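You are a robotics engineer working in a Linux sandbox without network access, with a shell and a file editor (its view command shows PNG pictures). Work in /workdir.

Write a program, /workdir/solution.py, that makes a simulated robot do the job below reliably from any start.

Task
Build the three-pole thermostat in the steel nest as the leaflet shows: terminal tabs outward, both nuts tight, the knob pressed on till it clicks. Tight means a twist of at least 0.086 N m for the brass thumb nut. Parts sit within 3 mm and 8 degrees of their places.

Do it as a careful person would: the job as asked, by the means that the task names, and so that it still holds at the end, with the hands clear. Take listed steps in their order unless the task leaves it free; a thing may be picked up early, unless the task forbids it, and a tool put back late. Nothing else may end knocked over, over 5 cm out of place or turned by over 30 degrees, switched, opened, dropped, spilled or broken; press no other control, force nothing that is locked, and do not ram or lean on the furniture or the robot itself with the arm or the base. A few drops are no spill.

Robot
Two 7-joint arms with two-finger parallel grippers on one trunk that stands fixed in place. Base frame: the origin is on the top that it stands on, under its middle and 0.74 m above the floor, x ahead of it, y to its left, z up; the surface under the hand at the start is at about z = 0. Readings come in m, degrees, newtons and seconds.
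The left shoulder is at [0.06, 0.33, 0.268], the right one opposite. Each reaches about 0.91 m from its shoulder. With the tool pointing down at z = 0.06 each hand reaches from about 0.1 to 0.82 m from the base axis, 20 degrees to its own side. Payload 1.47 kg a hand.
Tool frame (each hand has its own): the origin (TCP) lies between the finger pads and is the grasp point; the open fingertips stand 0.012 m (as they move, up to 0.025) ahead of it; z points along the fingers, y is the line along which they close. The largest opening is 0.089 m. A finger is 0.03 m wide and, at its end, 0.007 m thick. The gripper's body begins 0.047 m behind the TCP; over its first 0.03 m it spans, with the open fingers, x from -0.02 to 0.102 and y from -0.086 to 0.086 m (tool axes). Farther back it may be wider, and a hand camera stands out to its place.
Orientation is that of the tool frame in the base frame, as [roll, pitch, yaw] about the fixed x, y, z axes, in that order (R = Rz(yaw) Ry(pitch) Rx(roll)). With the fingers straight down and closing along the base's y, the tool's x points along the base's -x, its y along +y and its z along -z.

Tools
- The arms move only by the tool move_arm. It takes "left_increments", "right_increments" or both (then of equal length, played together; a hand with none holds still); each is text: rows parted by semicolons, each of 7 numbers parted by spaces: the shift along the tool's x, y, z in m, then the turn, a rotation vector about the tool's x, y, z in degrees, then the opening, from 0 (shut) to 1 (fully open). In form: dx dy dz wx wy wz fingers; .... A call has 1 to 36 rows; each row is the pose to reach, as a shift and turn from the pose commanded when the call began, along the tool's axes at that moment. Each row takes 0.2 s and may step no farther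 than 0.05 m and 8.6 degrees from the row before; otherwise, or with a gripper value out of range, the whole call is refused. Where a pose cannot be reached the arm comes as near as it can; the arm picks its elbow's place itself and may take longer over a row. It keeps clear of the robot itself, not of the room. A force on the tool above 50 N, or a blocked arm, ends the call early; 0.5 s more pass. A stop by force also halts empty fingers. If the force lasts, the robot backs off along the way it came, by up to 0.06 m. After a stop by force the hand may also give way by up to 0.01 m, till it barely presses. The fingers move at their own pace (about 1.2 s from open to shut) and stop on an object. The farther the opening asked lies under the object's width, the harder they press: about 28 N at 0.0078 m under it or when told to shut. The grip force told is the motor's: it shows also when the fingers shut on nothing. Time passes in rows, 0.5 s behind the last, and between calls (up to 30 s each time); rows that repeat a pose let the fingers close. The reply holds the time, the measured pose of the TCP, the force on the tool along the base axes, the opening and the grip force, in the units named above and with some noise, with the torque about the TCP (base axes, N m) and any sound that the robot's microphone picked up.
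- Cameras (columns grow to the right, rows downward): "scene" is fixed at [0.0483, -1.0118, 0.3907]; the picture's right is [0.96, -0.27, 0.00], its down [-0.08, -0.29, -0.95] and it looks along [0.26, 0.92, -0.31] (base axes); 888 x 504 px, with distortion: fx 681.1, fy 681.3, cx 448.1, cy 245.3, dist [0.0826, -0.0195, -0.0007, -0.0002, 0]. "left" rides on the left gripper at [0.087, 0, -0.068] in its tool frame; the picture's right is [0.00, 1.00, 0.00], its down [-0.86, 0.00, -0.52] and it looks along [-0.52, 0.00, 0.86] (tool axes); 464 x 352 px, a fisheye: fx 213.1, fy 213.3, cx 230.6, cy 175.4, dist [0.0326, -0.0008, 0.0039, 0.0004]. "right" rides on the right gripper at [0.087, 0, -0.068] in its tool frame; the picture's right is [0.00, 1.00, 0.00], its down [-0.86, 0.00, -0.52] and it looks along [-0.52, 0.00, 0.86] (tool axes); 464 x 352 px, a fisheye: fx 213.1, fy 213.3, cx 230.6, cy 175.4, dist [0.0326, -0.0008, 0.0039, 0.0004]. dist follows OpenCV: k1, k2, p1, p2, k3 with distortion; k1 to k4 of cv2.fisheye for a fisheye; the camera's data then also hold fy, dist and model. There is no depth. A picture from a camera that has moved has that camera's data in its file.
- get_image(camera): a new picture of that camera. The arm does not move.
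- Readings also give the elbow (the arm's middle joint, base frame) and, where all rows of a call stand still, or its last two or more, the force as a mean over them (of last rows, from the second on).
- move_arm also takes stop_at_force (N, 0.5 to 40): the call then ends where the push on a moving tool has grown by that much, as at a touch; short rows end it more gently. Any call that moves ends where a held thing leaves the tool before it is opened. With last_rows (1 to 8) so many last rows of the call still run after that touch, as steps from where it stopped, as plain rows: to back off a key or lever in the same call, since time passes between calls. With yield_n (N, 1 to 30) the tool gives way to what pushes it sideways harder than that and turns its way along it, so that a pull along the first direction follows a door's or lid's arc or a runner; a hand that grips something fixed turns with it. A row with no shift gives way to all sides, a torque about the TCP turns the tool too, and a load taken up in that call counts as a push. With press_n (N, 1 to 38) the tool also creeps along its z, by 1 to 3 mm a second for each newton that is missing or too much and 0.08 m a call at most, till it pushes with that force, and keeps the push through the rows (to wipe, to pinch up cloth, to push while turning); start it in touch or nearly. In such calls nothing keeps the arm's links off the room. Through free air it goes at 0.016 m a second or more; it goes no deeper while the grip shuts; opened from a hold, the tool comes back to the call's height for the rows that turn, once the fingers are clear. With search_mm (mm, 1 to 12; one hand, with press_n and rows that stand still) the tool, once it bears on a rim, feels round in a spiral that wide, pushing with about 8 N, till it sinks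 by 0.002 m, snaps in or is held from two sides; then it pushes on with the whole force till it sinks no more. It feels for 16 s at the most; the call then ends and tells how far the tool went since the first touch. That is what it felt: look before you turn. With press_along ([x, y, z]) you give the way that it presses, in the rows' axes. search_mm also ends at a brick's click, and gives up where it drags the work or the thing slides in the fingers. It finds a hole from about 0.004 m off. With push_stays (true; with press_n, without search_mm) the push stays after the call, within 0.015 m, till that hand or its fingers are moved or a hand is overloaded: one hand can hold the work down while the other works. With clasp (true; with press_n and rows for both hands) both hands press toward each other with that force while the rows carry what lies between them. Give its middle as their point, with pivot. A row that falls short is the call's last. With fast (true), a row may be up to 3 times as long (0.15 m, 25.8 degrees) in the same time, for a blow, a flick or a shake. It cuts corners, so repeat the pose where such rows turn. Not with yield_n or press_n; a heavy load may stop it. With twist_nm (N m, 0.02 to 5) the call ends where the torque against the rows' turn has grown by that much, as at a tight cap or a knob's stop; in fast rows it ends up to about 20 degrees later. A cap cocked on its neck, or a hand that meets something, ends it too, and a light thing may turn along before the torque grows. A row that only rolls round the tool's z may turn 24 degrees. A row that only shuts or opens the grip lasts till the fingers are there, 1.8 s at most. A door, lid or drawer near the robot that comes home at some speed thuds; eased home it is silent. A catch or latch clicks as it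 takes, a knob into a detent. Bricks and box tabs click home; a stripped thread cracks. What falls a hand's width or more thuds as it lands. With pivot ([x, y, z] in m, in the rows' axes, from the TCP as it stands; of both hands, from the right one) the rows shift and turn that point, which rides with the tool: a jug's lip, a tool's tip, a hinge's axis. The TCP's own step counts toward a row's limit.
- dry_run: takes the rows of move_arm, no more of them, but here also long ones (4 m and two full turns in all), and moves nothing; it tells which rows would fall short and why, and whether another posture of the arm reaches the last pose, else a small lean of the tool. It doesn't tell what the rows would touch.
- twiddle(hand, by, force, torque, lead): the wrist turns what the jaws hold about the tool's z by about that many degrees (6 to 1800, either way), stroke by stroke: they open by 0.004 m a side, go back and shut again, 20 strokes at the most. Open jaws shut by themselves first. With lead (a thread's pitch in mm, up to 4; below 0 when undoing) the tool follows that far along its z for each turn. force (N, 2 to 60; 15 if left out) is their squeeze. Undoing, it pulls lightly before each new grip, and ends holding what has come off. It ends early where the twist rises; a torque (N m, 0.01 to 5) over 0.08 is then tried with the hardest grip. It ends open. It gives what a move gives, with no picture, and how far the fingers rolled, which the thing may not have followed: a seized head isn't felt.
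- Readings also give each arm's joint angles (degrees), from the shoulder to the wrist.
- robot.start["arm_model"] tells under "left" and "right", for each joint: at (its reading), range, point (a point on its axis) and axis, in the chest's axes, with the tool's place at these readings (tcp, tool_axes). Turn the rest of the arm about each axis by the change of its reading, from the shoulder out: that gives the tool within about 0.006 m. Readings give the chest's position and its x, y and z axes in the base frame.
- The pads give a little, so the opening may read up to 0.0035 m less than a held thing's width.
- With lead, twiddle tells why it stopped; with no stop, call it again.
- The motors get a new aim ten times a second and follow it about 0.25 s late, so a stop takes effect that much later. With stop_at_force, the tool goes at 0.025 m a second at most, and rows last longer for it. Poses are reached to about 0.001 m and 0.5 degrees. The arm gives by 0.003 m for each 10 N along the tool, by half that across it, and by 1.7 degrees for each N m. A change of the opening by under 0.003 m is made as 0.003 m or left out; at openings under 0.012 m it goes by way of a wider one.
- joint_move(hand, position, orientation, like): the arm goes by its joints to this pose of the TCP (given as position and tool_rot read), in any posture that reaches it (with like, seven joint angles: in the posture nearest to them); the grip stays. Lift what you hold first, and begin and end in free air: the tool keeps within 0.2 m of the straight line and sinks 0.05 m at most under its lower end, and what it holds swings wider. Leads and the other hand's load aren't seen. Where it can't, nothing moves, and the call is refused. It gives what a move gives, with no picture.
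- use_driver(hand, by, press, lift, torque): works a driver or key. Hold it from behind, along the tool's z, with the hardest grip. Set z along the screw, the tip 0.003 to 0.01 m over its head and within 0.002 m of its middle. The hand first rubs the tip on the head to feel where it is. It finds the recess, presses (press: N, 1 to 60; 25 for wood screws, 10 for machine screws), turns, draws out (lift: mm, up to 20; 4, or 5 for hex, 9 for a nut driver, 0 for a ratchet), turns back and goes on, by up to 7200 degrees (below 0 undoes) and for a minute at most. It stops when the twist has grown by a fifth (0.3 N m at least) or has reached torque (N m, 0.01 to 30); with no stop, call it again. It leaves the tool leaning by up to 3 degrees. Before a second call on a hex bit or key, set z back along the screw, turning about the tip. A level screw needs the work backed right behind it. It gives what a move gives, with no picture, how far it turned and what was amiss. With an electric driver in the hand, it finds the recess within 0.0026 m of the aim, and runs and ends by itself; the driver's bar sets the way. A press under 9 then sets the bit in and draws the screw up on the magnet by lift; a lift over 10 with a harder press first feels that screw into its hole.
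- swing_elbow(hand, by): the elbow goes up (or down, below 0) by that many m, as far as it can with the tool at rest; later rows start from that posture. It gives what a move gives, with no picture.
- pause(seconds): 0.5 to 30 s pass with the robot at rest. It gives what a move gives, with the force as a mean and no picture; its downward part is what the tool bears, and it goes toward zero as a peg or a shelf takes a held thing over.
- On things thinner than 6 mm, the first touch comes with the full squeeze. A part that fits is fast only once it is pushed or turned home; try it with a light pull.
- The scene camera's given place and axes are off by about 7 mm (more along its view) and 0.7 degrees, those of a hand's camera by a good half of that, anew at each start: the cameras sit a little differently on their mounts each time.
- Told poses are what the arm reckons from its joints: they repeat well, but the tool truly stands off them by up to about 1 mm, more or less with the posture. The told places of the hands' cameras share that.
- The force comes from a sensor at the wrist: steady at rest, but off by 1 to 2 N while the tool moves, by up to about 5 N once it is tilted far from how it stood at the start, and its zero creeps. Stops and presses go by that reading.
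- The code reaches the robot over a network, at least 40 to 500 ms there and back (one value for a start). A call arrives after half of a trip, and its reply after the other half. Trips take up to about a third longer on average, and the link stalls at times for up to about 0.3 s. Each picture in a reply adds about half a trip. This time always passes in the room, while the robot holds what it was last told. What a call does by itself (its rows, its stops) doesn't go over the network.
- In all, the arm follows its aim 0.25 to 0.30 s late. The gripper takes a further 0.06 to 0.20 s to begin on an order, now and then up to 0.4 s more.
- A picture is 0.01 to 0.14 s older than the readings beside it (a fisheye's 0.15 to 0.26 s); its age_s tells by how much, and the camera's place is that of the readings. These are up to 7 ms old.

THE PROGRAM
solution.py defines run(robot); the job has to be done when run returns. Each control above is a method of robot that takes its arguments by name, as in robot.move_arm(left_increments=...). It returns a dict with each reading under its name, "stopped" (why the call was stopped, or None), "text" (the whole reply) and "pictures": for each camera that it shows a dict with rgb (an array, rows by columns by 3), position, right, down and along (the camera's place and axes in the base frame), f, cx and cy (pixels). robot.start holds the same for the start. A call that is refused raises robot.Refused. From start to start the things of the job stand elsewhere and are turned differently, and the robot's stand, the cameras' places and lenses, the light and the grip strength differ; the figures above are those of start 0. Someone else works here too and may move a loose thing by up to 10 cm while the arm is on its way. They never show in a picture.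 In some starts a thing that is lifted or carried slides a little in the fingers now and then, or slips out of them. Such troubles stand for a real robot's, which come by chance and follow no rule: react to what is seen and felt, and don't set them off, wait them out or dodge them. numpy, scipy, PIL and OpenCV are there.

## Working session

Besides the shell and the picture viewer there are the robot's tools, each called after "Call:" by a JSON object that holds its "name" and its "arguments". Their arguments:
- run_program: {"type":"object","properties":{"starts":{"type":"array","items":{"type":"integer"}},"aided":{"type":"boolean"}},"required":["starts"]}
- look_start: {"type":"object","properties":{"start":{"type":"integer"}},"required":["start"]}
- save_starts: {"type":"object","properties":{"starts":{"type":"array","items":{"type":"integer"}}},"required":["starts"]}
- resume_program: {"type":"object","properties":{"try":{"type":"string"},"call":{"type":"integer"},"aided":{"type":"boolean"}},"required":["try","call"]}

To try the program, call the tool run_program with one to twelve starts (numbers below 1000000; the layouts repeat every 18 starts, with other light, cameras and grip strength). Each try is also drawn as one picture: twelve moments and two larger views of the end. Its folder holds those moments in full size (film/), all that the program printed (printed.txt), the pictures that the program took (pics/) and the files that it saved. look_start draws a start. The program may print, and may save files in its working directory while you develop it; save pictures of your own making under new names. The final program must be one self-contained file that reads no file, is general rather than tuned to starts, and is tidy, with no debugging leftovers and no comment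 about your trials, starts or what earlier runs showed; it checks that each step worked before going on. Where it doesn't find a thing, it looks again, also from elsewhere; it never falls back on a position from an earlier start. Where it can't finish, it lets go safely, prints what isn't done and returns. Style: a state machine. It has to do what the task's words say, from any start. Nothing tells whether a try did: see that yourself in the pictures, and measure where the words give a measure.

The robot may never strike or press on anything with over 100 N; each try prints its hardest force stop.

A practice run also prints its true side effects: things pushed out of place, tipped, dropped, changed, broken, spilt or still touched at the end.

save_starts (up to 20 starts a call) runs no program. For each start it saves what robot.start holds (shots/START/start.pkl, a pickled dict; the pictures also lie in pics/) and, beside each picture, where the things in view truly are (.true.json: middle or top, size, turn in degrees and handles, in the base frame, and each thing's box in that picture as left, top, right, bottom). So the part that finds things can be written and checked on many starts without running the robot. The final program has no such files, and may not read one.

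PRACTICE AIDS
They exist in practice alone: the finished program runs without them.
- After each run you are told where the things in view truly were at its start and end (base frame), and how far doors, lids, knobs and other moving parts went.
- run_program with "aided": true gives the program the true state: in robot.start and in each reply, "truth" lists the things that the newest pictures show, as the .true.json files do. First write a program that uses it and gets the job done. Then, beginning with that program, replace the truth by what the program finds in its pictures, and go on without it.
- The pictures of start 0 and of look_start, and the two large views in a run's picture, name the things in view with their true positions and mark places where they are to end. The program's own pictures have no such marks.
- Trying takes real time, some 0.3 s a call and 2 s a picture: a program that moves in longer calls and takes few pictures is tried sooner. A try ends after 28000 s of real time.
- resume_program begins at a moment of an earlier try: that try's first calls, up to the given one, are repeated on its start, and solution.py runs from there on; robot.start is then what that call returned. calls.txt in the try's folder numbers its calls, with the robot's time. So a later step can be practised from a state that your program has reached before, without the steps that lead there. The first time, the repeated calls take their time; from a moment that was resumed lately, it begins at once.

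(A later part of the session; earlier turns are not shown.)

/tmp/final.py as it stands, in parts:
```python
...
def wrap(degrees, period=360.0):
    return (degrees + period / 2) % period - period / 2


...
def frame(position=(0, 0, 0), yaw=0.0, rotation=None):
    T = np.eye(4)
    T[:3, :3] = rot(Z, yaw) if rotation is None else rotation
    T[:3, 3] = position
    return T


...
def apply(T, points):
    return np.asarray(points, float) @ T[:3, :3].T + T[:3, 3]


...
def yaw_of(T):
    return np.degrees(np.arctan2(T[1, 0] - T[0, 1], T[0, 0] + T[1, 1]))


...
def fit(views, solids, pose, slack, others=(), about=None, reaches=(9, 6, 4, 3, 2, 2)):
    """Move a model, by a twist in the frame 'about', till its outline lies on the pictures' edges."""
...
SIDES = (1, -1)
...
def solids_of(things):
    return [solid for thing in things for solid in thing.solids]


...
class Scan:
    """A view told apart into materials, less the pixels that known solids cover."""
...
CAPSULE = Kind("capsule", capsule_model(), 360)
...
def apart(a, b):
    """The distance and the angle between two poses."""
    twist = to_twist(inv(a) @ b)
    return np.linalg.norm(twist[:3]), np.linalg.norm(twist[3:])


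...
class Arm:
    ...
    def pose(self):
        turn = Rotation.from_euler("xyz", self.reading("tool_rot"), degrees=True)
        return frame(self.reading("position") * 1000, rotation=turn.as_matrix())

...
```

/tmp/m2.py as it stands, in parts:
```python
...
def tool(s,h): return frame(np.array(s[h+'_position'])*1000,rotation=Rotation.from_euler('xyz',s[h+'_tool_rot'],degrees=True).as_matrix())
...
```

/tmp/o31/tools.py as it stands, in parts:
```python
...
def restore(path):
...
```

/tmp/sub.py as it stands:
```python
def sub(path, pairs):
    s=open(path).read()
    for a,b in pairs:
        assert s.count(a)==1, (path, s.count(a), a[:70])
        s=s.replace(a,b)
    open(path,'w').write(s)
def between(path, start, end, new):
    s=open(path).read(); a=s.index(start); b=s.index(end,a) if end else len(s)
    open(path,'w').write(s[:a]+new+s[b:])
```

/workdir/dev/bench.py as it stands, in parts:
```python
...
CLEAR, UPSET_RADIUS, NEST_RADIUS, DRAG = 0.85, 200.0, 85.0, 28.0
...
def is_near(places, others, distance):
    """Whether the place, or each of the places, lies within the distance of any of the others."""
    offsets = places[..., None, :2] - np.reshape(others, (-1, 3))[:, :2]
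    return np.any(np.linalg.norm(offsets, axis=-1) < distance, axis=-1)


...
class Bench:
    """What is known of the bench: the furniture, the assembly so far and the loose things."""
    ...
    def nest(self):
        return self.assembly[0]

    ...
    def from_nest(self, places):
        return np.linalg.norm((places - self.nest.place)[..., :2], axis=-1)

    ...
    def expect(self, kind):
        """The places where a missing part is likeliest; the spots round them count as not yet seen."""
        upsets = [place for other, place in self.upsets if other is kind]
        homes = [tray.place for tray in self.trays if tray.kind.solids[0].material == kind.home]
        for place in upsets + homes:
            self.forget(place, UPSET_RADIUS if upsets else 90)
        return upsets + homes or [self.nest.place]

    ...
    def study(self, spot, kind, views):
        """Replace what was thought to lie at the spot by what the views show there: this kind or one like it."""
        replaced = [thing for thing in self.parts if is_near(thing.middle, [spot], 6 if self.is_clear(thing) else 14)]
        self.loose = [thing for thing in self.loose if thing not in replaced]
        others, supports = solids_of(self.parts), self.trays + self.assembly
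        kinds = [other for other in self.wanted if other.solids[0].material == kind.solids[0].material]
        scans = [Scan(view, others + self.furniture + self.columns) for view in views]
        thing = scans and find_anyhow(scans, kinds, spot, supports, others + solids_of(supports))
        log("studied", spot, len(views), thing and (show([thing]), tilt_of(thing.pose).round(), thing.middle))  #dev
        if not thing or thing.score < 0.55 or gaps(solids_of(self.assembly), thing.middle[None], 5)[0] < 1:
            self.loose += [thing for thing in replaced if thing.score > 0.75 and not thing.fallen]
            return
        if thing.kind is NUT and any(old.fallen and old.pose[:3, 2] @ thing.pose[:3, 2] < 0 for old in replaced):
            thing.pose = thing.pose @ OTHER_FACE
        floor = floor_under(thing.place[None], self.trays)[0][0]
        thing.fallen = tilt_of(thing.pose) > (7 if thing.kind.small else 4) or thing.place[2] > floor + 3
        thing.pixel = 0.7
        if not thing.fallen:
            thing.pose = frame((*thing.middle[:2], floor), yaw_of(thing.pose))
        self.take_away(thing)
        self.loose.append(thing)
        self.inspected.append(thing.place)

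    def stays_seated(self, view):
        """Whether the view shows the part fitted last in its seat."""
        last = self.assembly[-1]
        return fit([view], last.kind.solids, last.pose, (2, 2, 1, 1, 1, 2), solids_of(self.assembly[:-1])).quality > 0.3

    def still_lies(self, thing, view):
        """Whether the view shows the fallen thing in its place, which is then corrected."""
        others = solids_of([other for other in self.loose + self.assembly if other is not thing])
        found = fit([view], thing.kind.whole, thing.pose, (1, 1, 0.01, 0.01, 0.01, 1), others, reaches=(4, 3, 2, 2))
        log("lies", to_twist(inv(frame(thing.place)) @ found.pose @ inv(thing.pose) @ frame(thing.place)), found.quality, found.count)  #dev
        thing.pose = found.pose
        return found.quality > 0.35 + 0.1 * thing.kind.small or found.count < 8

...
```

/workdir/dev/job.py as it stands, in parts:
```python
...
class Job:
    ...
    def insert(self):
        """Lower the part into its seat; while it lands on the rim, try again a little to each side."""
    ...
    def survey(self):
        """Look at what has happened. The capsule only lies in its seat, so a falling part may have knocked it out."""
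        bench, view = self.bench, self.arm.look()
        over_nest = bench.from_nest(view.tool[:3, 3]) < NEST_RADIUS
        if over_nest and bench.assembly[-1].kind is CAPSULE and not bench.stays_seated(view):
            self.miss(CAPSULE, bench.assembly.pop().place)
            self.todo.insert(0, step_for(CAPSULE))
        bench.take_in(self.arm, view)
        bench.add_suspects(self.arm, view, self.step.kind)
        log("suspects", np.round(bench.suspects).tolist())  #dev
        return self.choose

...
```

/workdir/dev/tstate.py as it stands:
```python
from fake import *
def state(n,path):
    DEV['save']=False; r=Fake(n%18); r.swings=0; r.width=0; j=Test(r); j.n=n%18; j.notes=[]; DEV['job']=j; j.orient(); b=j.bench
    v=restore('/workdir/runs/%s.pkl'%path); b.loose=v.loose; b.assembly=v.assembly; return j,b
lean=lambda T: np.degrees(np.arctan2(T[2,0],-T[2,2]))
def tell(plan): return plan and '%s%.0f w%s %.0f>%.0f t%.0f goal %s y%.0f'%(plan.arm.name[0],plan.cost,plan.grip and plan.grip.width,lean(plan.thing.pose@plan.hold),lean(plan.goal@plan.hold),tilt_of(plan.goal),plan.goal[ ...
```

```bash
cd /workdir/dev; export OMP_NUM_THREADS=1; PYTHONPATH=/tmp python - <<'E'
from sub import *
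between('bench.py','    def stays_seated(','    def still_lies(','''    def stays_seated(self, view):
        """Whether the view shows the part fitted last in its seat, and turned as it was."""
        last, others = self.assembly[-1], solids_of(self.assembly[:-1])
        fits = {turn: fit([view], last.kind.solids, last.pose @ frame(yaw=turn), (2, 2, 1, 1, 1, 2), others)
                for turn in range(-180, 180, 6)}
        found = fits[max(fits, key=lambda turn: fits[turn].quality + 0.03 * (turn == 0))]
        return found.quality > 0.5 and apart(found.pose, last.pose)[1] < 6

''')
sub('bench.py',[('''        """The places where a missing part is likeliest; the spots round them count as not yet seen."""
''','''        """The places where a missing part is likeliest; the spots round them count as not yet seen.
        A large part that fell over the nest may hang on the assembly, where it hardly stands out."""
'''),
('''        homes = [tray.place''','''        if not kind.small and is_near(self.nest.place, upsets, NEST_RADIUS):
            self.suspects += [apply(self.nest.pose, (0, 22 * side, 30)) for side in SIDES]
        homes = [tray.place'''),
('''        scans = [Scan(view, others + self.furniture + self.columns) for view in views]
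''','''        overhead = [solid for solid in solids_of(supports) if solid.pose[2, 3] > spot[2] + 20]
        scans = [Scan(view, others + overhead + self.furniture + self.columns) for view in views]
''')])
sub('job.py',[("over_nest = bench.from_nest(view.tool[:3, 3]) < NEST_RADIUS","over_nest = bench.from_nest(view.tool[:3, 3]) < NEST_RADIUS + 40")])
E
cat > /tmp/t5.py <<'E'
import sys; sys.path.insert(0,'/workdir/dev')
from tstate import *
from multiprocessing import Pool
def work(f):
    v=restore(f)
    if v.assembly[-1].kind is not CAPSULE or np.linalg.norm((v.tool[:3,3]-v.assembly[0].place)[:2])>125: return
    b=Bench.__new__(Bench); b.assembly=v.assembly; last=v.assembly[-1]
    T=[t for t in v.truth if t['name'].endswith('capsule')][0]
    ok=np.linalg.norm(np.array(T['centre'])*1000-last.middle)<6 and abs(wrap(T['yaw']-yaw_of(last.pose)))<6
    return ok==b.stays_seated(v)
with Pool(2) as p: R=[r for r in p.map(work,sorted(glob.glob('/workdir/runs/04[678]_start*/*survey.pkl'))) if r is not None]
print(sum(R),len(R))
E
python /tmp/t5.py; python tstudy.py 048 9/652 9/641 | sed 's/(body, [^)]*), //; s/(yoke, [^)]*), //; s/old.*NEW//' | cut -c1-200;  python tstudy.py 046 0/686 1/867 11/702 13/748 4/632 7/668 | sed 's/(body, [^)]*), //; s/(yoke, [^)]*), //; s/old.*NEW//' | cut -c1-230
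```

```text
33 36
9 641 097 [468, 57, -1]  [(brac, [460, 61, 16], 127, 0.88)] true [(brac, [467, 62, 11], 127)] 31s
9 652 101 [404, 11, 29]  [(caps, [413, 9, 38], 49, 0.88)] true [(caps, [414, 11, 38], 49)] 41s
0 686 104 [306, -161, 29]  [(brac, [293, -202, 32], 55, 0.78)] true [(caps, [302, -166, 49], 49), (brac, [288, -207, 37], 56)] 35s
1 867 123 [351, -42, 37]  [(caps, [348, -48, 64], 46, 0.82)] true [(caps, [349, -49, 63], 47)] 42s
11 702 102 [357, -33, 30]  [(caps, [371, -32, 35], 42, 0.73)] true [(caps, [372, -32, 35], 42)] 40s
13 748 128 [404, 41, 40]  [(caps, [399, 50, 64], 42, 0.79)] true [(caps, [400, 50, 64], 41)] 42s
4 632 100 [371, -242, 29]  [(caps, [384, -253, 33], 40, 0.84)] true [(caps, [384, -255, 33], 39)] 39s
7 668 095 [350, -143, 23]  [(caps, [354, -150, 34], 41, 0.85)] true [(caps, [355, -151, 34], 40)] 40s
```

```bash
cd /workdir/dev; wc -l *.py; cat /tmp/t5.py; grep -n "def stays_seated" -A45 *.py
```

```text
   216 arm.py
    27 base.py
    40 base2.py
   486 bench.py
    34 build.py
    19 dbg.py
    45 devlog.py
    28 dropdata.py
   120 exp1.py
    24 exp2.py
    23 exp3.py
    48 exph.py
    31 f1.py
    38 f2.py
    49 f3.py
    43 f4.py
    15 f5.py
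    53 fake.py
   330 find.py
    81 fitgeo.py
    38 geo.py
   465 job.py
   141 kin.py
    15 kinds.py
    15 mont.py
   126 parts.py
   179 space.py
   119 steps.py
    25 tany.py
    31 tbig.py
    17 tdet.py
    46 tools.py
    20 tori.py
    20 tpatch.py
     8 tpinch.py
    37 tright.py
    15 truth.py
     6 tstate.py
    40 tstray.py
    43 tstudy.py
   310 vis.py
    36 xbig.py
    56 xdrop.py
    26 xelb.py
    39 xnut.py
    45 xrec.py
    29 xself.py
     6 xshort.py
    14 xstart.py
    44 xtop.py
  3761 total
import sys; sys.path.insert(0,'/workdir/dev')
from tstate import *
from multiprocessing import Pool
def work(f):
    v=restore(f)
    if v.assembly[-1].kind is not CAPSULE or np.linalg.norm((v.tool[:3,3]-v.assembly[0].place)[:2])>125: return
    b=Bench.__new__(Bench); b.assembly=v.assembly; last=v.assembly[-1]
    T=[t for t in v.truth if t['name'].endswith('capsule')][0]
    ok=np.linalg.norm(np.array(T['centre'])*1000-last.middle)<6 and abs(wrap(T['yaw']-yaw_of(last.pose)))<6
    return ok==b.stays_seated(v)
with Pool(2) as p: R=[r for r in p.map(work,sorted(glob.glob('/workdir/runs/04[678]_start*/*survey.pkl'))) if r is not None]
print(sum(R),len(R))
bench.py:252:    def stays_seated(self, view):
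bench.py-253-        """Whether the view shows the part fitted last in its seat, and turned as it was."""
bench.py-254-        last, others = self.assembly[-1], solids_of(self.assembly[:-1])
bench.py-255-        fits = {turn: fit([view], last.kind.solids, last.pose @ frame(yaw=turn), (2, 2, 1, 1, 1, 2), others)
bench.py-256-                for turn in range(-180, 180, 6)}
bench.py-257-        found = fits[max(fits, key=lambda turn: fits[turn].quality + 0.03 * (turn == 0))]
bench.py-258-        return found.quality > 0.5 and apart(found.pose, last.pose)[1] < 6
bench.py-259-
bench.py-260-    def still_lies(self, thing, view):
bench.py-261-        """Whether the view shows the fallen thing in its place, which is then corrected."""
bench.py-262-        others = solids_of([other for other in self.loose + self.assembly if other is not thing])
bench.py-263-        found = fit([view], thing.kind.whole, thing.pose, (1, 1, 0.01, 0.01, 0.01, 1), others, reaches=(4, 3, 2, 2))
bench.py-264-        log("lies", to_twist(inv(frame(thing.place)) @ found.pose @ inv(thing.pose) @ frame(thing.place)), found.quality, found.count)  #dev
bench.py-265-        thing.pose = found.pose
bench.py-266-        return found.quality > 0.35 + 0.1 * thing.kind.small or found.count < 8
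bench.py-267-
bench.py-268-    def merge(self, scan, kinds, trays, reach):
bench.py-269-        """Drop the things that the scan belies and add those that it shows anew or more finely."""
bench.py-270-        old = {thing: scan.colour(thing, trays) for thing in self.loose if thing.kind in kinds and not thing.fallen}
bench.py-271-        belied = [thing for thing in old if old[thing] < 0.33 and scan.shows(thing.cloud, reach).mean() > 0.7]
bench.py-272-        self.loose = [thing for thing in self.loose if thing not in belied]
bench.py-273-        found = [thing for thing in scan.things(kinds, trays, reach, belied) if is_near(thing.place, self.spots, 90)]
bench.py-274-        for new in found:
bench.py-275-            rivals = [thing for thing in self.loose if thing in old and (thing.kind is new.kind and new.kind in TRAYS or
bench.py-276-                      gaps(thing.solids, new.cloud, 5).min() < 1)]
bench.py-277-            if all(new.score > thing.score * (new.pixel / thing.pixel) ** 0.5 - 0.12 or old[thing] < 0.45
bench.py-278-                   for thing in rivals):
bench.py-279-                self.loose = [thing for thing in self.loose if thing not in rivals] + [new]
bench.py-280-        return [thing for thing in found if thing in self.loose]
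bench.py-281-
bench.py-282-    def register(self, view, base, others):
bench.py-283-        """How far off the assembly stands in this view; the base part's own play is taken up as well."""
bench.py-284-        solids = solids_of(self.assembly)
bench.py-285-        whole = fit([view], solids, frame(), (2, 2, 0.5, 0.15, 0.15, 1), others, frame(base.place))
bench.py-286-        if whole.quality < 0.4:
bench.py-287-            raise Trouble("the assembly does not look as it should")
bench.py-288-        rest = placed(solids_of([thing for thing in self.assembly if thing is not base]), whole.pose) + others
bench.py-289-        play = 0.3, 0.3, 0.1, 0.02, 0.02, 0.3
bench.py-290-        part = fit([view], base.kind.solids, whole.pose @ base.pose, play, rest, reaches=(3, 2, 2))
bench.py-291-        log("register", to_twist(inv(frame(base.place)) @ whole.pose @ frame(base.place)), whole.quality, whole.count, "base", to_twist(inv(whole.pose @ base.pose) @ part.pose), part.quality, part.count)  #dev
bench.py-292-        if base is not self.nest:
bench.py-293-            base.pose = inv(whole.pose) @ part.pose
bench.py-294-        return whole.pose
bench.py-295-
bench.py-296-    def next_spot(self, hints):
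bench.py-297-        """The spot nearest to the hints that has not been seen well, and a height to look at it from."""
```

```bash
cd /workdir/dev; cat > /tmp/t6.py <<'EOF'
import sys; sys.path.insert(0,'/workdir/dev')
from tstate import *
from multiprocessing import Pool
def work(f):
    v=restore(f)
    if v.assembly[-1].kind is not CAPSULE or np.linalg.norm((v.tool[:3,3]-v.assembly[0].place)[:2])>125: return
    last=v.assembly[-1]; others=solids_of(v.assembly[:-1])
    T=[t for t in v.truth if t['name'].endswith('capsule')][0]
    d=np.linalg.norm(np.array(T['centre'])*1000-last.middle); y=wrap(T['yaw']-yaw_of(last.pose))
    fits = {turn: fit([v], last.kind.solids, last.pose @ frame(yaw=turn), (2, 2, 1, 1, 1, 2), others) for turn in range(-180, 180, 6)}
    b=max(fits, key=lambda turn: fits[turn].quality + 0.03 * (turn == 0)); F=fits[b]
    return "%s d %.0f y %.0f | dist %.0f best %d q %.2f n %d ang %.1f | q0 %.2f n0 %d ang0 %.1f"%(f[14:],d,y,np.linalg.norm((v.tool[:3,3]-v.assembly[0].place)[:2]),b,F.quality,F.count,apart(F.pose,last.pose)[1],fits[0].quality,fits[0].count,apart(fits[0].pose,last.pose)[1])
with Pool(2) as p: R=[r for r in p.map(work,sorted(glob.glob('/workdir/runs/04[678]_start*/*survey.pkl'))) if r is not None]
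print("\n".join(R))
EOF
OMP_NUM_THREADS=1 python /tmp/t6.py
```

```text
046_start0/100_survey.pkl d 2 y -0 | dist 111 best 132 q 0.85 n 255 ang 131.8 | q0 0.82 n0 291 ang0 2.0
046_start0/103_survey.pkl d 35 y 7 | dist 31 best -96 q 0.32 n 112 ang 95.0 | q0 0.27 n0 97 ang0 4.7
046_start1/115_survey.pkl d 18 y -5 | dist 1 best -84 q 0.26 n 87 ang 82.6 | q0 0.13 n0 50 ang0 1.9
046_start10/123_survey.pkl d 28 y -24 | dist 18 best 60 q 0.19 n 68 ang 58.5 | q0 0.13 n0 51 ang0 0.6
046_start11/081_survey.pkl d 41 y -6 | dist 18 best 0 q 0.20 n 74 ang 2.3 | q0 0.20 n0 74 ang0 2.3
046_start11/120_survey.pkl d 1 y -1 | dist 99 best 0 q 0.87 n 320 ang 1.4 | q0 0.87 n0 320 ang0 1.4
046_start13/111_survey.pkl d 1 y 1 | dist 124 best 0 q 0.90 n 294 ang 0.9 | q0 0.90 n0 294 ang0 0.9
046_start13/113_survey.pkl d 18 y -10 | dist 2 best 0 q 0.25 n 101 ang 3.6 | q0 0.25 n0 101 ang0 3.6
046_start3/075_survey.pkl d 1 y 0 | dist 79 best 0 q 0.87 n 266 ang 1.3 | q0 0.87 n0 266 ang0 1.3
046_start3/086_survey.pkl d 71 y -4 | dist 38 best -138 q 0.27 n 116 ang 130.5 | q0 0.16 n0 71 ang0 2.6
046_start3/095_survey.pkl d 2 y -0 | dist 105 best 0 q 0.92 n 308 ang 1.3 | q0 0.92 n0 308 ang0 1.3
047_start0/070_survey.pkl d 2 y -1 | dist 111 best 0 q 0.91 n 243 ang 1.1 | q0 0.91 n0 243 ang0 1.1
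047_start0/072_survey.pkl d 4 y -15 | dist 35 best -18 q 0.81 n 311 ang 14.9 | q0 0.77 n0 292 ang0 12.5
047_start1/083_survey.pkl d 34 y -29 | dist 1 best -60 q 0.27 n 100 ang 61.5 | q0 0.19 n0 74 ang0 2.3
047_start1/107_survey.pkl d 17 y -1 | dist 49 best -6 q 0.19 n 82 ang 5.1 | q0 0.15 n0 65 ang0 4.2
047_start10/090_survey.pkl d 2 y -1 | dist 76 best 0 q 0.91 n 298 ang 0.5 | q0 0.91 n0 298 ang0 0.5
047_start10/099_survey.pkl d 48 y 47 | dist 18 best 6 q 0.26 n 95 ang 4.2 | q0 0.18 n0 65 ang0 7.8
047_start4/093_survey.pkl d 76 y 4 | dist 13 best -156 q 0.26 n 98 ang 151.8 | q0 0.21 n0 76 ang0 2.8
047_start4/114_survey.pkl d 3 y -1 | dist 94 best 0 q 0.85 n 331 ang 2.1 | q0 0.85 n0 331 ang0 2.1
047_start5/079_survey.pkl d 2 y 1 | dist 102 best 0 q 0.90 n 214 ang 1.0 | q0 0.90 n0 214 ang0 1.0
047_start5/081_survey.pkl d 33 y -17 | dist 12 best -18 q 0.31 n 116 ang 19.2 | q0 0.22 n0 83 ang0 4.4
047_start7/073_survey.pkl d 1 y -1 | dist 66 best 0 q 0.91 n 297 ang 0.7 | q0 0.91 n0 297 ang0 0.7
048_start0/083_survey.pkl d 2 y 0 | dist 111 best 108 q 0.88 n 266 ang 108.0 | q0 0.85 n0 308 ang0 2.0
048_start0/097_survey.pkl d 2 y 0 | dist 62 best 0 q 0.85 n 385 ang 0.7 | q0 0.85 n0 385 ang0 0.7
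048_start12/085_survey.pkl d 19 y -2 | dist 9 best 24 q 0.33 n 133 ang 24.0 | q0 0.29 n0 120 ang0 2.4
048_start12/104_survey.pkl d 3 y 18 | dist 16 best 24 q 0.90 n 381 ang 19.1 | q0 0.75 n0 309 ang0 0.3
048_start14/106_survey.pkl d 50 y -0 | dist 14 best 0 q 0.21 n 75 ang 3.5 | q0 0.21 n0 75 ang0 3.5
048_start16/084_survey.pkl d 57 y 1 | dist 17 best 78 q 0.22 n 77 ang 78.9 | q0 0.13 n0 54 ang0 0.2
048_start17/125_survey.pkl d 2 y 1 | dist 46 best 0 q 0.91 n 335 ang 0.7 | q0 0.91 n0 335 ang0 0.7
048_start2/082_survey.pkl d 73 y -55 | dist 22 best 0 q 0.22 n 79 ang 2.2 | q0 0.22 n0 79 ang0 2.2
048_start6/083_survey.pkl d 3 y 1 | dist 113 best 126 q 0.85 n 228 ang 126.0 | q0 0.78 n0 266 ang0 1.7
048_start6/086_survey.pkl d 77 y 5 | dist 25 best 72 q 0.22 n 89 ang 72.0 | q0 0.17 n0 68 ang0 7.1
048_start8/105_survey.pkl d 2 y 0 | dist 76 best 0 q 0.88 n 332 ang 1.6 | q0 0.88 n0 332 ang0 1.6
048_start8/115_survey.pkl d 52 y 26 | dist 9 best 120 q 0.37 n 125 ang 120.1 | q0 0.23 n0 95 ang0 4.7
048_start9/086_survey.pkl d 2 y 0 | dist 96 best 0 q 0.87 n 203 ang 0.5 | q0 0.87 n0 203 ang0 0.5
048_start9/092_survey.pkl d 43 y 60 | dist 32 best -12 q 0.29 n 116 ang 16.6 | q0 0.24 n0 100 ang0 1.7
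```

```bash
cd /workdir/dev; cat job.py
```

```text
from bench import *
from collections import Counter
from contextlib import suppress

MOST_TRIES = {"orient": 5, "search": 36, "approach": 20, "align": 14, "insert": 7, "check": 8, "tighten": 4, "click": 4,
              "inspect": 22, "recover": 12}
HOVER = 12.0
PECKING_RADII = (1.1, 1.8, 0.8, 2.4)
NUT_TORQUE, NUT_LEVEL, THREAD_PITCH, LEAST_RUN, LONGEST_RUN = 0.14, 5.5, 0.8, 1950, 3300
KNOB_PUSHES = (12, 21, 29, 36, 42, 47)


class Job:
    """The state machine: each state is a method that returns the next one."""

    def __init__(self, robot):
        self.link = Link(robot)
        self.arms = [Arm(self.link, name) for name in ("left", "right")]
        self.bench, self.todo, self.tries = Bench(self.arms), list(STEPS), Counter()
        self.overviews = [(arm, arm.view_of(arm.first_picture)) for arm in self.arms]
        self.uncalibrated, self.arm, self.plan = list(self.arms), self.arms[0], None
        self.hints, self.offset, self.seat, self.source = [], frame(), frame(), frame()
        self.mishaps, self.given_up = 0, False

    def run(self, state):
        while state:
            self.tries[state.__name__] += 1
            if self.tries[state.__name__] > MOST_TRIES.get(state.__name__, np.inf):
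                state = self.report if self.given_up else self.give_up
            log("==", state.__name__, self.todo[0].name if self.todo else "")  #dev
            DEV["state"] = state.__name__  #dev
            try:
                state = state()
            except Trouble as trouble:
                print(f"{state.__name__}: {trouble}")
                log("TROUBLE", trouble)  #dev
                state = self.recover

    @property
    def step(self):
        return self.todo[0]

    def park(self, arm):
        if not arm.parked:
            self.bench.space(arm, travelling=True).travel(arm.chain.forward(arm.rest), FULL_OPENING)
            arm.parked = True

    def bring(self, arm, goal, opening):
        """Clear the other arm away and take this one to the goal."""
        self.park(self.bench.other(arm))
        self.arm = arm
        self.bench.shunned.append((arm, goal))
        self.bench.space(arm, travelling=True).travel(goal, opening)
        self.bench.shunned.pop()

    def orient(self):
        """Find the nest and the leaflet, whose side tells which way round the thermostat is built."""
        views = [view for _, view in self.overviews]
        nest = find_nest(views)
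        layout = nest and find_leaflet(views, nest)
        if layout:
            self.bench.lay_out(*layout)
            return self.calibrate
        for arm in self.arms:
            arm.turn_wrist(-40 * np.sign(arm.rest[6]))
            self.overviews.append((arm, arm.look()))
        return self.orient

    def calibrate(self):
        """Measure a camera's mount from the fingers' outline against the bright nest."""
        bench, nest = self.bench, self.bench.nest
        arm = min(self.uncalibrated, key=lambda arm: np.linalg.norm(arm.pose[:3, 3] - nest.place))
        self.bring(arm, bench.over_nest(arm, 250), FULL_OPENING)
        view, mount = arm.look(), arm.mount
        if len(self.uncalibrated) == 2:
            seen = (find_nest([view]) or nest).pose
            nest.pose = seen @ frame(yaw=180 * (apart(seen, nest.pose)[1] > 90))
            bench.take_in(arm, view)
        self.bring(arm, bench.over_nest(arm, 50), FULL_OPENING)
        bench.shunned.append((arm, arm.aim))
        close_view = arm.calibrate(nest.solids)
        views = [view for owner, view in self.overviews if owner is arm] + [view, close_view]
        for view in views:
            view.pose = view.tool @ arm.mount
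        found = fit(views[-2:], NEST.solids, nest.pose, (5, 5, 0.01, 0.01, 0.01, 2))
        log("nest", to_twist(inv(nest.pose) @ found.pose), found.quality)  #dev
        if found.quality < 0.5:
            arm.mount = mount
            raise Trouble("the nest is not where it was seen")
        nest.pose = found.pose
        if len(self.uncalibrated) == 2:
            bench.loose = []
        for view in views[:-1]:
            bench.take_in(arm, view)
        self.uncalibrated.remove(arm)
        bench.shunned.clear()
        return self.calibrate if self.uncalibrated else self.choose

    def choose(self):
        """Plan how to fetch the next part."""
        if self.given_up or not self.todo:
            return self.withdraw
        bench = self.bench
        log(show(bench.loose))  #dev
        if is_near(bench.nest.place, bench.suspects, NEST_RADIUS):
            return self.inspect
        crowding = [thing for thing in bench.parts if bench.from_nest(thing.place) < NEST_RADIUS
                    and (thing.fallen or thing.kind in (BRACKET, NUT, KNOB))]
        due = [thing for thing in bench.parts if thing.kind is self.step.kind]
        self.plan = bench.plan(self.step, crowding) or bench.plan(self.step, due)
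        if due and not self.plan:
            bench.shunned.clear()
        return self.approach if self.plan else self.inspect if bench.suspects else self.search

    def search(self):
        """Look at the nearest stretch of the bench that has not been seen well."""
        bench = self.bench
        self.hints = self.hints or bench.expect(self.step.kind)
        spot, height = bench.next_spot(self.hints)
        viewpoint = bench.viewpoint(spot, height, 7.0 * self.tries["search"])
        log("search", spot, height, viewpoint is not None)  #dev
        if viewpoint:
            self.bring(*viewpoint, FULL_OPENING)
            view = self.arm.look()
            bench.take_in(self.arm, view)
            bench.add_suspects(self.arm, view, self.step.kind)
            bench.suspects.sort(key=lambda place: -min(np.linalg.norm(place - hint) for hint in self.hints))
            log("suspects", np.round(bench.suspects).tolist())  #dev
        return self.choose

    def inspect(self):
        """Look at a doubtful place from three sides, to learn what is there and how it lies."""
        bench, spot, views = self.bench, self.bench.suspects.pop(), []
        nearest = max(65, 1.6 * self.step.kind.reach)
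        bench.inspected.append(spot)
        for _ in range(8):
            viewpoint = len(views) < 3 and bench.close_up(spot, nearest, [view.eye for view in views])
            if not viewpoint:
                break
            with suppress(NoWay):
                self.bring(*viewpoint, FULL_OPENING)
                views.append(self.arm.look())
                bench.take_in(self.arm, views[-1])
        bench.study(spot, self.step.kind, views)
        return self.choose

    def doubt(self, thing):
        """Have the place of a thing inspected next."""
        self.bench.suspects.append(np.array([*thing.middle[:2], max(0, thing.cloud[:, 2].min())]))
        return self.inspect

    def approach(self):
        """Hover over the part and look at it from near by."""
        plan, arm, bench = self.plan, self.plan.arm, self.bench
        tool = plan.thing.pose @ plan.hold
        rise = max(plan.thing.cloud[:, 2].max() + 25, 52) - lowest(placed(hand_volume(plan.opening), tool))
        log("plan", arm.name, show([plan.thing]), plan.grip and plan.grip[1:], plan.opening, "cost", plan.cost, plan.turn, to_twist(plan.goal), "leans", *[np.degrees(np.arctan2(T[2, 0], -T[2, 2])).round() for T in (tool, plan.goal @ plan.hold)])  #dev
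        self.bring(arm, drawn_back(tool, rise), plan.opening)
        if plan.thing.fallen:
            self.source = plan.goal
            if not bench.still_lies(plan.thing, arm.look()):
                return self.doubt(plan.thing)
            return self.grasp if plan.grip else self.drag
        thing = bench.take_in(arm, arm.look(), plan.thing)
        log("shown", show([thing] if thing else []), thing and getattr(thing, "info", None))  #dev
        if not thing:
            self.hints = [plan.thing.place, *(self.hints or bench.expect(self.step.kind))]
            bench.forget(plan.thing.place, 130)
            return self.doubt(plan.thing) if bench.is_upset(plan.thing.place, 25) else self.choose
        if not bench.is_clear(thing):
            return self.doubt(thing)
        self.plan, self.source = bench.plan(self.step, [thing]), thing.pose
        if not self.plan:
            return self.choose
        distance, angle = apart(thing.pose @ self.plan.hold, tool)
        if self.plan.arm is not arm or distance > 12 or angle > 20:
            return self.approach
        return self.grasp if self.plan.grip else self.drag

    def miss(self, kind, place):
        """Note that a part has gone astray near this place."""
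        self.bench.upset(kind, place * (1, 1, 0))
        self.hints = []

    def drag(self):
        """Draw a part out of a place that is too cramped to grip it there."""
        plan, arm = self.plan, self.arm
        arm.feel(raised(plan.thing.pose @ plan.hold, -3), 3, step=3)
        arm.follow(line(arm.aim, frame(plan.goal[:3, 3] - plan.thing.place) @ arm.aim, 2.5), press_n=3)
        arm.aim = arm.pose
        self.bench.shunned.append((arm, arm.aim))
        arm.go(raised(arm.aim, 50))
        self.bench.take_away(plan.thing)
        self.miss(plan.thing.kind, plan.thing.place)
        return self.doubt(Thing(plan.thing.kind, plan.goal))

    def grasp(self):
        plan, arm = self.plan, self.arm
        tool = plan.thing.pose @ plan.hold
        arm.opening = plan.opening
        arm.go(drawn_back(tool, max(0, (arm.aim - tool)[2, 3])))
        depth = plan.thing.cloud[:, 2].max() - lowest(placed(hand_volume(plan.opening), tool))
        arm.go(drawn_back(tool, max(0, depth) + 4))
        blocked = arm.feel(tool, 9, step=3) and apart(arm.pose, tool)[0] > 2.5
        if not blocked:
            arm.grip(0)
        log("width", arm.width, "tool off", to_twist(inv(tool) @ arm.pose))  #dev
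        if blocked or abs(arm.width - plan.grip.width + 0.5) > 2.5:
            self.bench.shunned.append((arm, tool))
            self.bench.take_away(plan.thing)
            self.miss(plan.thing.kind, plan.thing.place)
            raise Trouble(f"the fingers did not get hold of the {plan.thing.kind.name}")
        aside = (inv(arm.pose) @ plan.thing.pose - inv(plan.hold))[:3, 3] * (1, 0, 1)
        arm.load = Thing(plan.thing.kind, frame(aside) @ inv(plan.hold))
        self.bench.take_away(plan.thing)
        self.mishaps = 0
        return self.carry

    def locate_load(self, view):
        arm = self.arm
        held = find_load(view, arm.load, arm.width, solids_of(self.bench.assembly + self.bench.loose))
        log("held", to_twist(inv(view.tool) @ held.pose @ inv(arm.load.pose)), held.quality, held.count)  #dev
        if held.quality > 0.35:
            arm.load.pose = inv(view.tool) @ held.pose

    def carry(self):
        arm, plan = self.arm, self.plan
        self.bring(arm, raised(plan.goal @ inv(arm.load.pose), 50 if plan.turn is None else self.step.entry + HOVER), 0)
        self.make_sure_of_load()
        return self.set_down if plan.turn is None else self.align

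    def make_sure_of_load(self):
        if self.arm.width < self.plan.grip.width - 4:
            raise Trouble(f"the {self.arm.load.kind.name} has left the fingers")

    def locate_seat(self, view, part_pose):
        base = self.bench.fitted(self.step.base)[0]
        self.offset = self.bench.register(view, base, placed(self.step.kind.solids, part_pose))
        self.seat = self.offset @ base.pose @ self.step.seat @ frame(yaw=self.plan.turn)

    def align(self):
        """See how the part sits in the fingers and where its seat is, and bring the one over the other."""
        arm, step = self.arm, self.step
        view = arm.look()
        self.make_sure_of_load()
        self.locate_load(view)
        self.locate_seat(view, view.tool @ arm.load.pose)
        error = to_twist(inv(self.seat) @ view.tool @ arm.load.pose)
        log("correction", error)  #dev
        if np.linalg.norm(error[:2]) < 2.5 and np.linalg.norm(error[3:]) < 2:
            return self.insert
        arm.go(raised(self.seat @ inv(arm.load.pose), step.entry + HOVER))
        return self.align

    def height_of_load(self):
        return (inv(self.seat) @ self.arm.pose @ self.arm.load.pose)[2, 3]

    def touch(self, aside):
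        """Lift the part a little and lower it, shifted aside, till it bears; returns its height over the seat."""
        arm, height = self.arm, self.height_of_load()
        tool, lift = self.seat @ inv(arm.load.pose) @ frame(aside), np.clip(self.step.entry + HOVER - height, 0, 5)
        arm.move([raised(arm.aim, lift), raised(tool, height + lift)])
        lifted = self.height_of_load() - height  #dev
        arm.feel(raised(tool, -10), 6)
        first = self.height_of_load()  #dev
        height = (inv(self.seat) @ arm.press(8) @ arm.load.pose)[2, 3]
        log("touch", aside[:2], "lift %.1f: %.1f %.1f %.1f" % (lifted, first, height, self.height_of_load()), "off", (inv(self.seat) @ arm.pose @ arm.load.pose)[:2, 3], "F", arm.force)  #dev
        self.make_sure_of_load()
        return height

    def insert(self):
        """Lower the part into its seat; while it lands on the rim, try again a little to each side."""
        arm, step, attempt = self.arm, self.step, self.tries["insert"] - 1
        self.link.sounds.clear()
        if step.kind in (TERMINAL, BRIDGE, NUT):
            slide = self.touch(3 * (-1) ** attempt * Y) - step.entry
            arm.load.pose = frame(slide * Z) @ arm.load.pose
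        ring = rot(Z, np.array([0, 120, 240, 60, 180, 300]) + 30 * attempt) @ X * PECKING_RADII[attempt % 4]
        for aside in (np.zeros(3), *ring):
            if self.touch(aside) < step.short + min(3.0, (step.entry - step.short) / 2):
                return self.tighten if step.kind is NUT else self.release
        arm.go(raised(arm.aim, step.entry + HOVER - self.height_of_load()))
        if attempt == 2:
            return self.put_aside
        return self.align

    def turn_nut(self, way, **options):
        """Twiddle one way till something stops it; returns what that was and how far the fingers rolled.
        Each run begins at a level where the fingers clear the bracket and still reach a nut that is right down."""
        arm, grip, stopped, rolled = self.arm, self.step.grip, None, 0.0
        level = self.bench.seat(self.step)[2, 3] + NUT_LEVEL + fingertip(grip.width)
        while not stopped and rolled < LONGEST_RUN:
            arm.grip(grip.width + self.step.release)
            arm.aim = arm.pose
            arm.go(raised(arm.aim, level - arm.aim[2, 3]))
            log("level", arm.pose[2, 3] - level)  #dev
            stopped = arm.use("twiddle", by=1800 * way, lead=THREAD_PITCH * way, **options)
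            rolled += max(abs(self.link.latest.get("fingers rolled", 0)), 100)
        arm.opening = arm.width
        log("rolled", rolled)  #dev
        return stopped or "", rolled

    def tighten(self):
        """Run the nut down its thread till the wrist feels the torque; undo one that binds or does not take."""
        arm, plan = self.arm, self.plan
        arm.load = None
        stopped, rolled = self.turn_nut(1, torque=NUT_TORQUE)
        if "torque" in stopped and rolled > LEAST_RUN:
            return self.release
        if "come off" not in self.turn_nut(-1)[0]:
            return self.tighten
        arm.grip(0)
        if arm.feel(raised(arm.aim, HOVER + 2), 4):
            return self.tighten
        arm.load = Thing(NUT, inv(plan.hold))
        self.plan = plan._replace(turn=plan.turn + yaw_of(inv(self.seat) @ arm.pose @ arm.load.pose))
        return self.turn_over if "torque" not in stopped and self.bench.is_upset(self.source[:3, 3]) else self.align

    def turn_over(self):
        """A nut that has fallen and does not take lies on its other face, which looks the same."""
        self.arm.load.pose, self.source = self.arm.load.pose @ OTHER_FACE, self.source @ OTHER_FACE
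        self.plan = self.plan._replace(goal=self.plan.goal @ OTHER_FACE, hold=inv(self.arm.load.pose))
        return self.put_aside

    def release(self):
        arm, step = self.arm, self.step
        arm.grip(self.plan.grip.width + step.release)
        arm.load = None
        arm.go(raised(arm.aim, step.kind.height - self.plan.grip.tip + 12))
        return self.click if step.kind is KNOB else self.check

    def click(self):
        """Press on the knob with shut fingers, harder and harder, till it snaps home."""
        arm = self.arm
        top = self.seat @ self.plan.hold
        top[:3, 3] = apply(self.seat, (0, 0, KNOB.height + fingertip(0)))
        arm.opening = 0
        arm.go(raised(top, 12))
        arm.grip(0)
        zero = arm.force
        arm.feel(raised(top, -6), 4)
        for push in KNOB_PUSHES:
            force = arm.force - zero
            shift = frame((force[0] / 3.5, force[1] / 3.5, (force[2] - push - 3 * self.tries["click"] + 3) / 2.6))
            if self.link.heard("snap") or arm.follow(line(arm.aim, shift @ arm.aim, 1.5) + [shift @ arm.aim] * 2):
                break
            log("push", push, arm.force - zero, (arm.pose - top)[:3, 3])  #dev
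        arm.go(raised(arm.aim, 45))
        arm.opening = 60
        arm.go(raised(top, 18))
        return self.check if self.link.heard("snap") else self.click

    def check(self):
        """See that the part sits in its seat; in doubt look again from elsewhere, then take it up anew."""
        arm, step, bench = self.arm, self.step, self.bench
        view = arm.look()
        self.locate_seat(view, self.seat)
        others = placed(solids_of(bench.assembly), self.offset)
        found = max((fit([view], step.kind.solids, raised(self.seat, height), (0.4, 0.4, 2, 1, 1, 2), others,
                         reaches=(5, 3, 2, 2)) for height in (0, 3, 6)), key=lambda found: found.quality)
        log("seated", to_twist(inv(self.seat) @ found.pose), found.quality, found.count)  #dev
        if found.quality > 0.45 and abs((inv(self.seat) @ found.pose)[2, 3]) < min(3.2, 0.55 * step.entry):
            return self.go_on
        log("NOT SEATED")  #dev
        if self.tries["check"] % 2 or step.kind in (NUT, KNOB):
            arm.go(raised(arm.aim, max(10, 118 - arm.aim[2, 3])))
            arm.turn_wrist(-35 * np.sign(arm.joints[6]))
            return self.check
        if found.quality < 0.45:
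            self.miss(step.kind, self.seat[:3, 3])
            raise Trouble(f"the {step.kind.name} is not in its seat")
        self.plan = self.plan._replace(thing=Thing(step.kind, found.pose), opening=self.plan.grip.width + step.release)
        return self.grasp

    def go_on(self):
        """Count the part to the assembly and turn to the next step."""
        step, bench = self.todo.pop(0), self.bench
        bench.assembly.append(Thing(step.kind, bench.seat(step)))
        bench.shunned.clear()
        bench.suspects.clear()
        self.tries.clear()
        self.hints = []
        return self.choose

    def put_aside(self):
        """Change the plan so that the held part goes to a free place, or else back to where it was taken."""
        self.bench.shunned.append((self.arm, self.plan.goal @ self.plan.hold))
        goal = next(self.bench.free_places(self.plan, self.source[:3, :3]), self.source)
        self.plan = self.plan._replace(goal=goal, turn=None)
        return self.carry

    def set_down(self):
        """Put the part on a free place, to be taken anew."""
        arm, plan = self.arm, self.plan
        tool = plan.goal @ inv(arm.load.pose)
        arm.feel(raised(tool, HOVER + 3), 6, step=5)
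        arm.feel(raised(tool, -5), 5)
        if (arm.pose - tool)[2, 3] > 9 and self.mishaps < 5:
            self.bench.forget(plan.goal[:3, 3], 2 * arm.load.kind.radius + 30)
            raise Trouble(f"the place for the {arm.load.kind.name} is not free")
        arm.grip(plan.opening)
        thing, arm.load = Thing(arm.load.kind, plan.goal), None
        thing.fallen = thing.kind.settled([thing.pose])[0] > 0
        if not thing.fallen:
            thing.pose = frame(thing.place * (1, 1, 0) + Z * thing.cloud[:, 2].min(), yaw_of(thing.pose))
        if plan.thing.fallen or thing.fallen:
            self.miss(thing.kind, thing.place)
        self.bench.loose.append(thing)
        return self.doubt(thing) if thing.fallen else self.choose

    def recover(self):
        """With a part in the fingers try again, then put it aside, then put it down; else let go and survey."""
        arm = self.arm
        if not self.bench.assembly:
            return self.report if self.given_up else self.orient
        if arm.load and arm.width > self.plan.grip.width - 4:
            self.mishaps += 1
            arm.grip(0)
            if self.mishaps < 5:
                self.bench.space(arm, travelling=True).lift(LEVELS[1])
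                return self.carry if self.mishaps == 1 else self.put_aside
            held = arm.aim @ arm.load.pose
            self.plan = self.plan._replace(goal=arm.load.kind.resting(held[:3, 3] * (1, 1, 0), held[:3, :3]))
            return self.set_down
        if arm.load:
            self.miss(arm.load.kind, arm.pose[:3, 3])
            self.bench.shunned.clear()
            arm.load = None
        arm.grip(arm.width + 5)
        self.bench.space(arm, travelling=True).lift(LEVELS[2])
        arm.grip(FULL_OPENING)
        if self.given_up or not self.todo:
            return self.withdraw
        return self.calibrate if self.uncalibrated else self.survey

    def survey(self):
        """Look at what has happened. The capsule only lies in its seat, so a falling part may have knocked it out."""
        bench, view = self.bench, self.arm.look()
        over_nest = bench.from_nest(view.tool[:3, 3]) < NEST_RADIUS + 40
        if over_nest and bench.assembly[-1].kind is CAPSULE and not bench.stays_seated(view):
            self.miss(CAPSULE, bench.assembly.pop().place)
            self.todo.insert(0, step_for(CAPSULE))
        bench.take_in(self.arm, view)
        bench.add_suspects(self.arm, view, self.step.kind)
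        log("suspects", np.round(bench.suspects).tolist())  #dev
        return self.choose

    def give_up(self):
        self.given_up, self.mishaps = True, 1
        self.tries = Counter(recover=6)
        return self.recover

    def withdraw(self):
        self.park(self.arm)
        return self.report

    def report(self):
        print("Not done: " + ", ".join(step.name for step in self.todo) if self.todo else "The thermostat is built.")


def run(robot):
    DEV["file"] = open("log.txt", "w")  #dev
    job = Job(robot)
    DEV["job"] = job  #dev
    job.run(job.orient)
```

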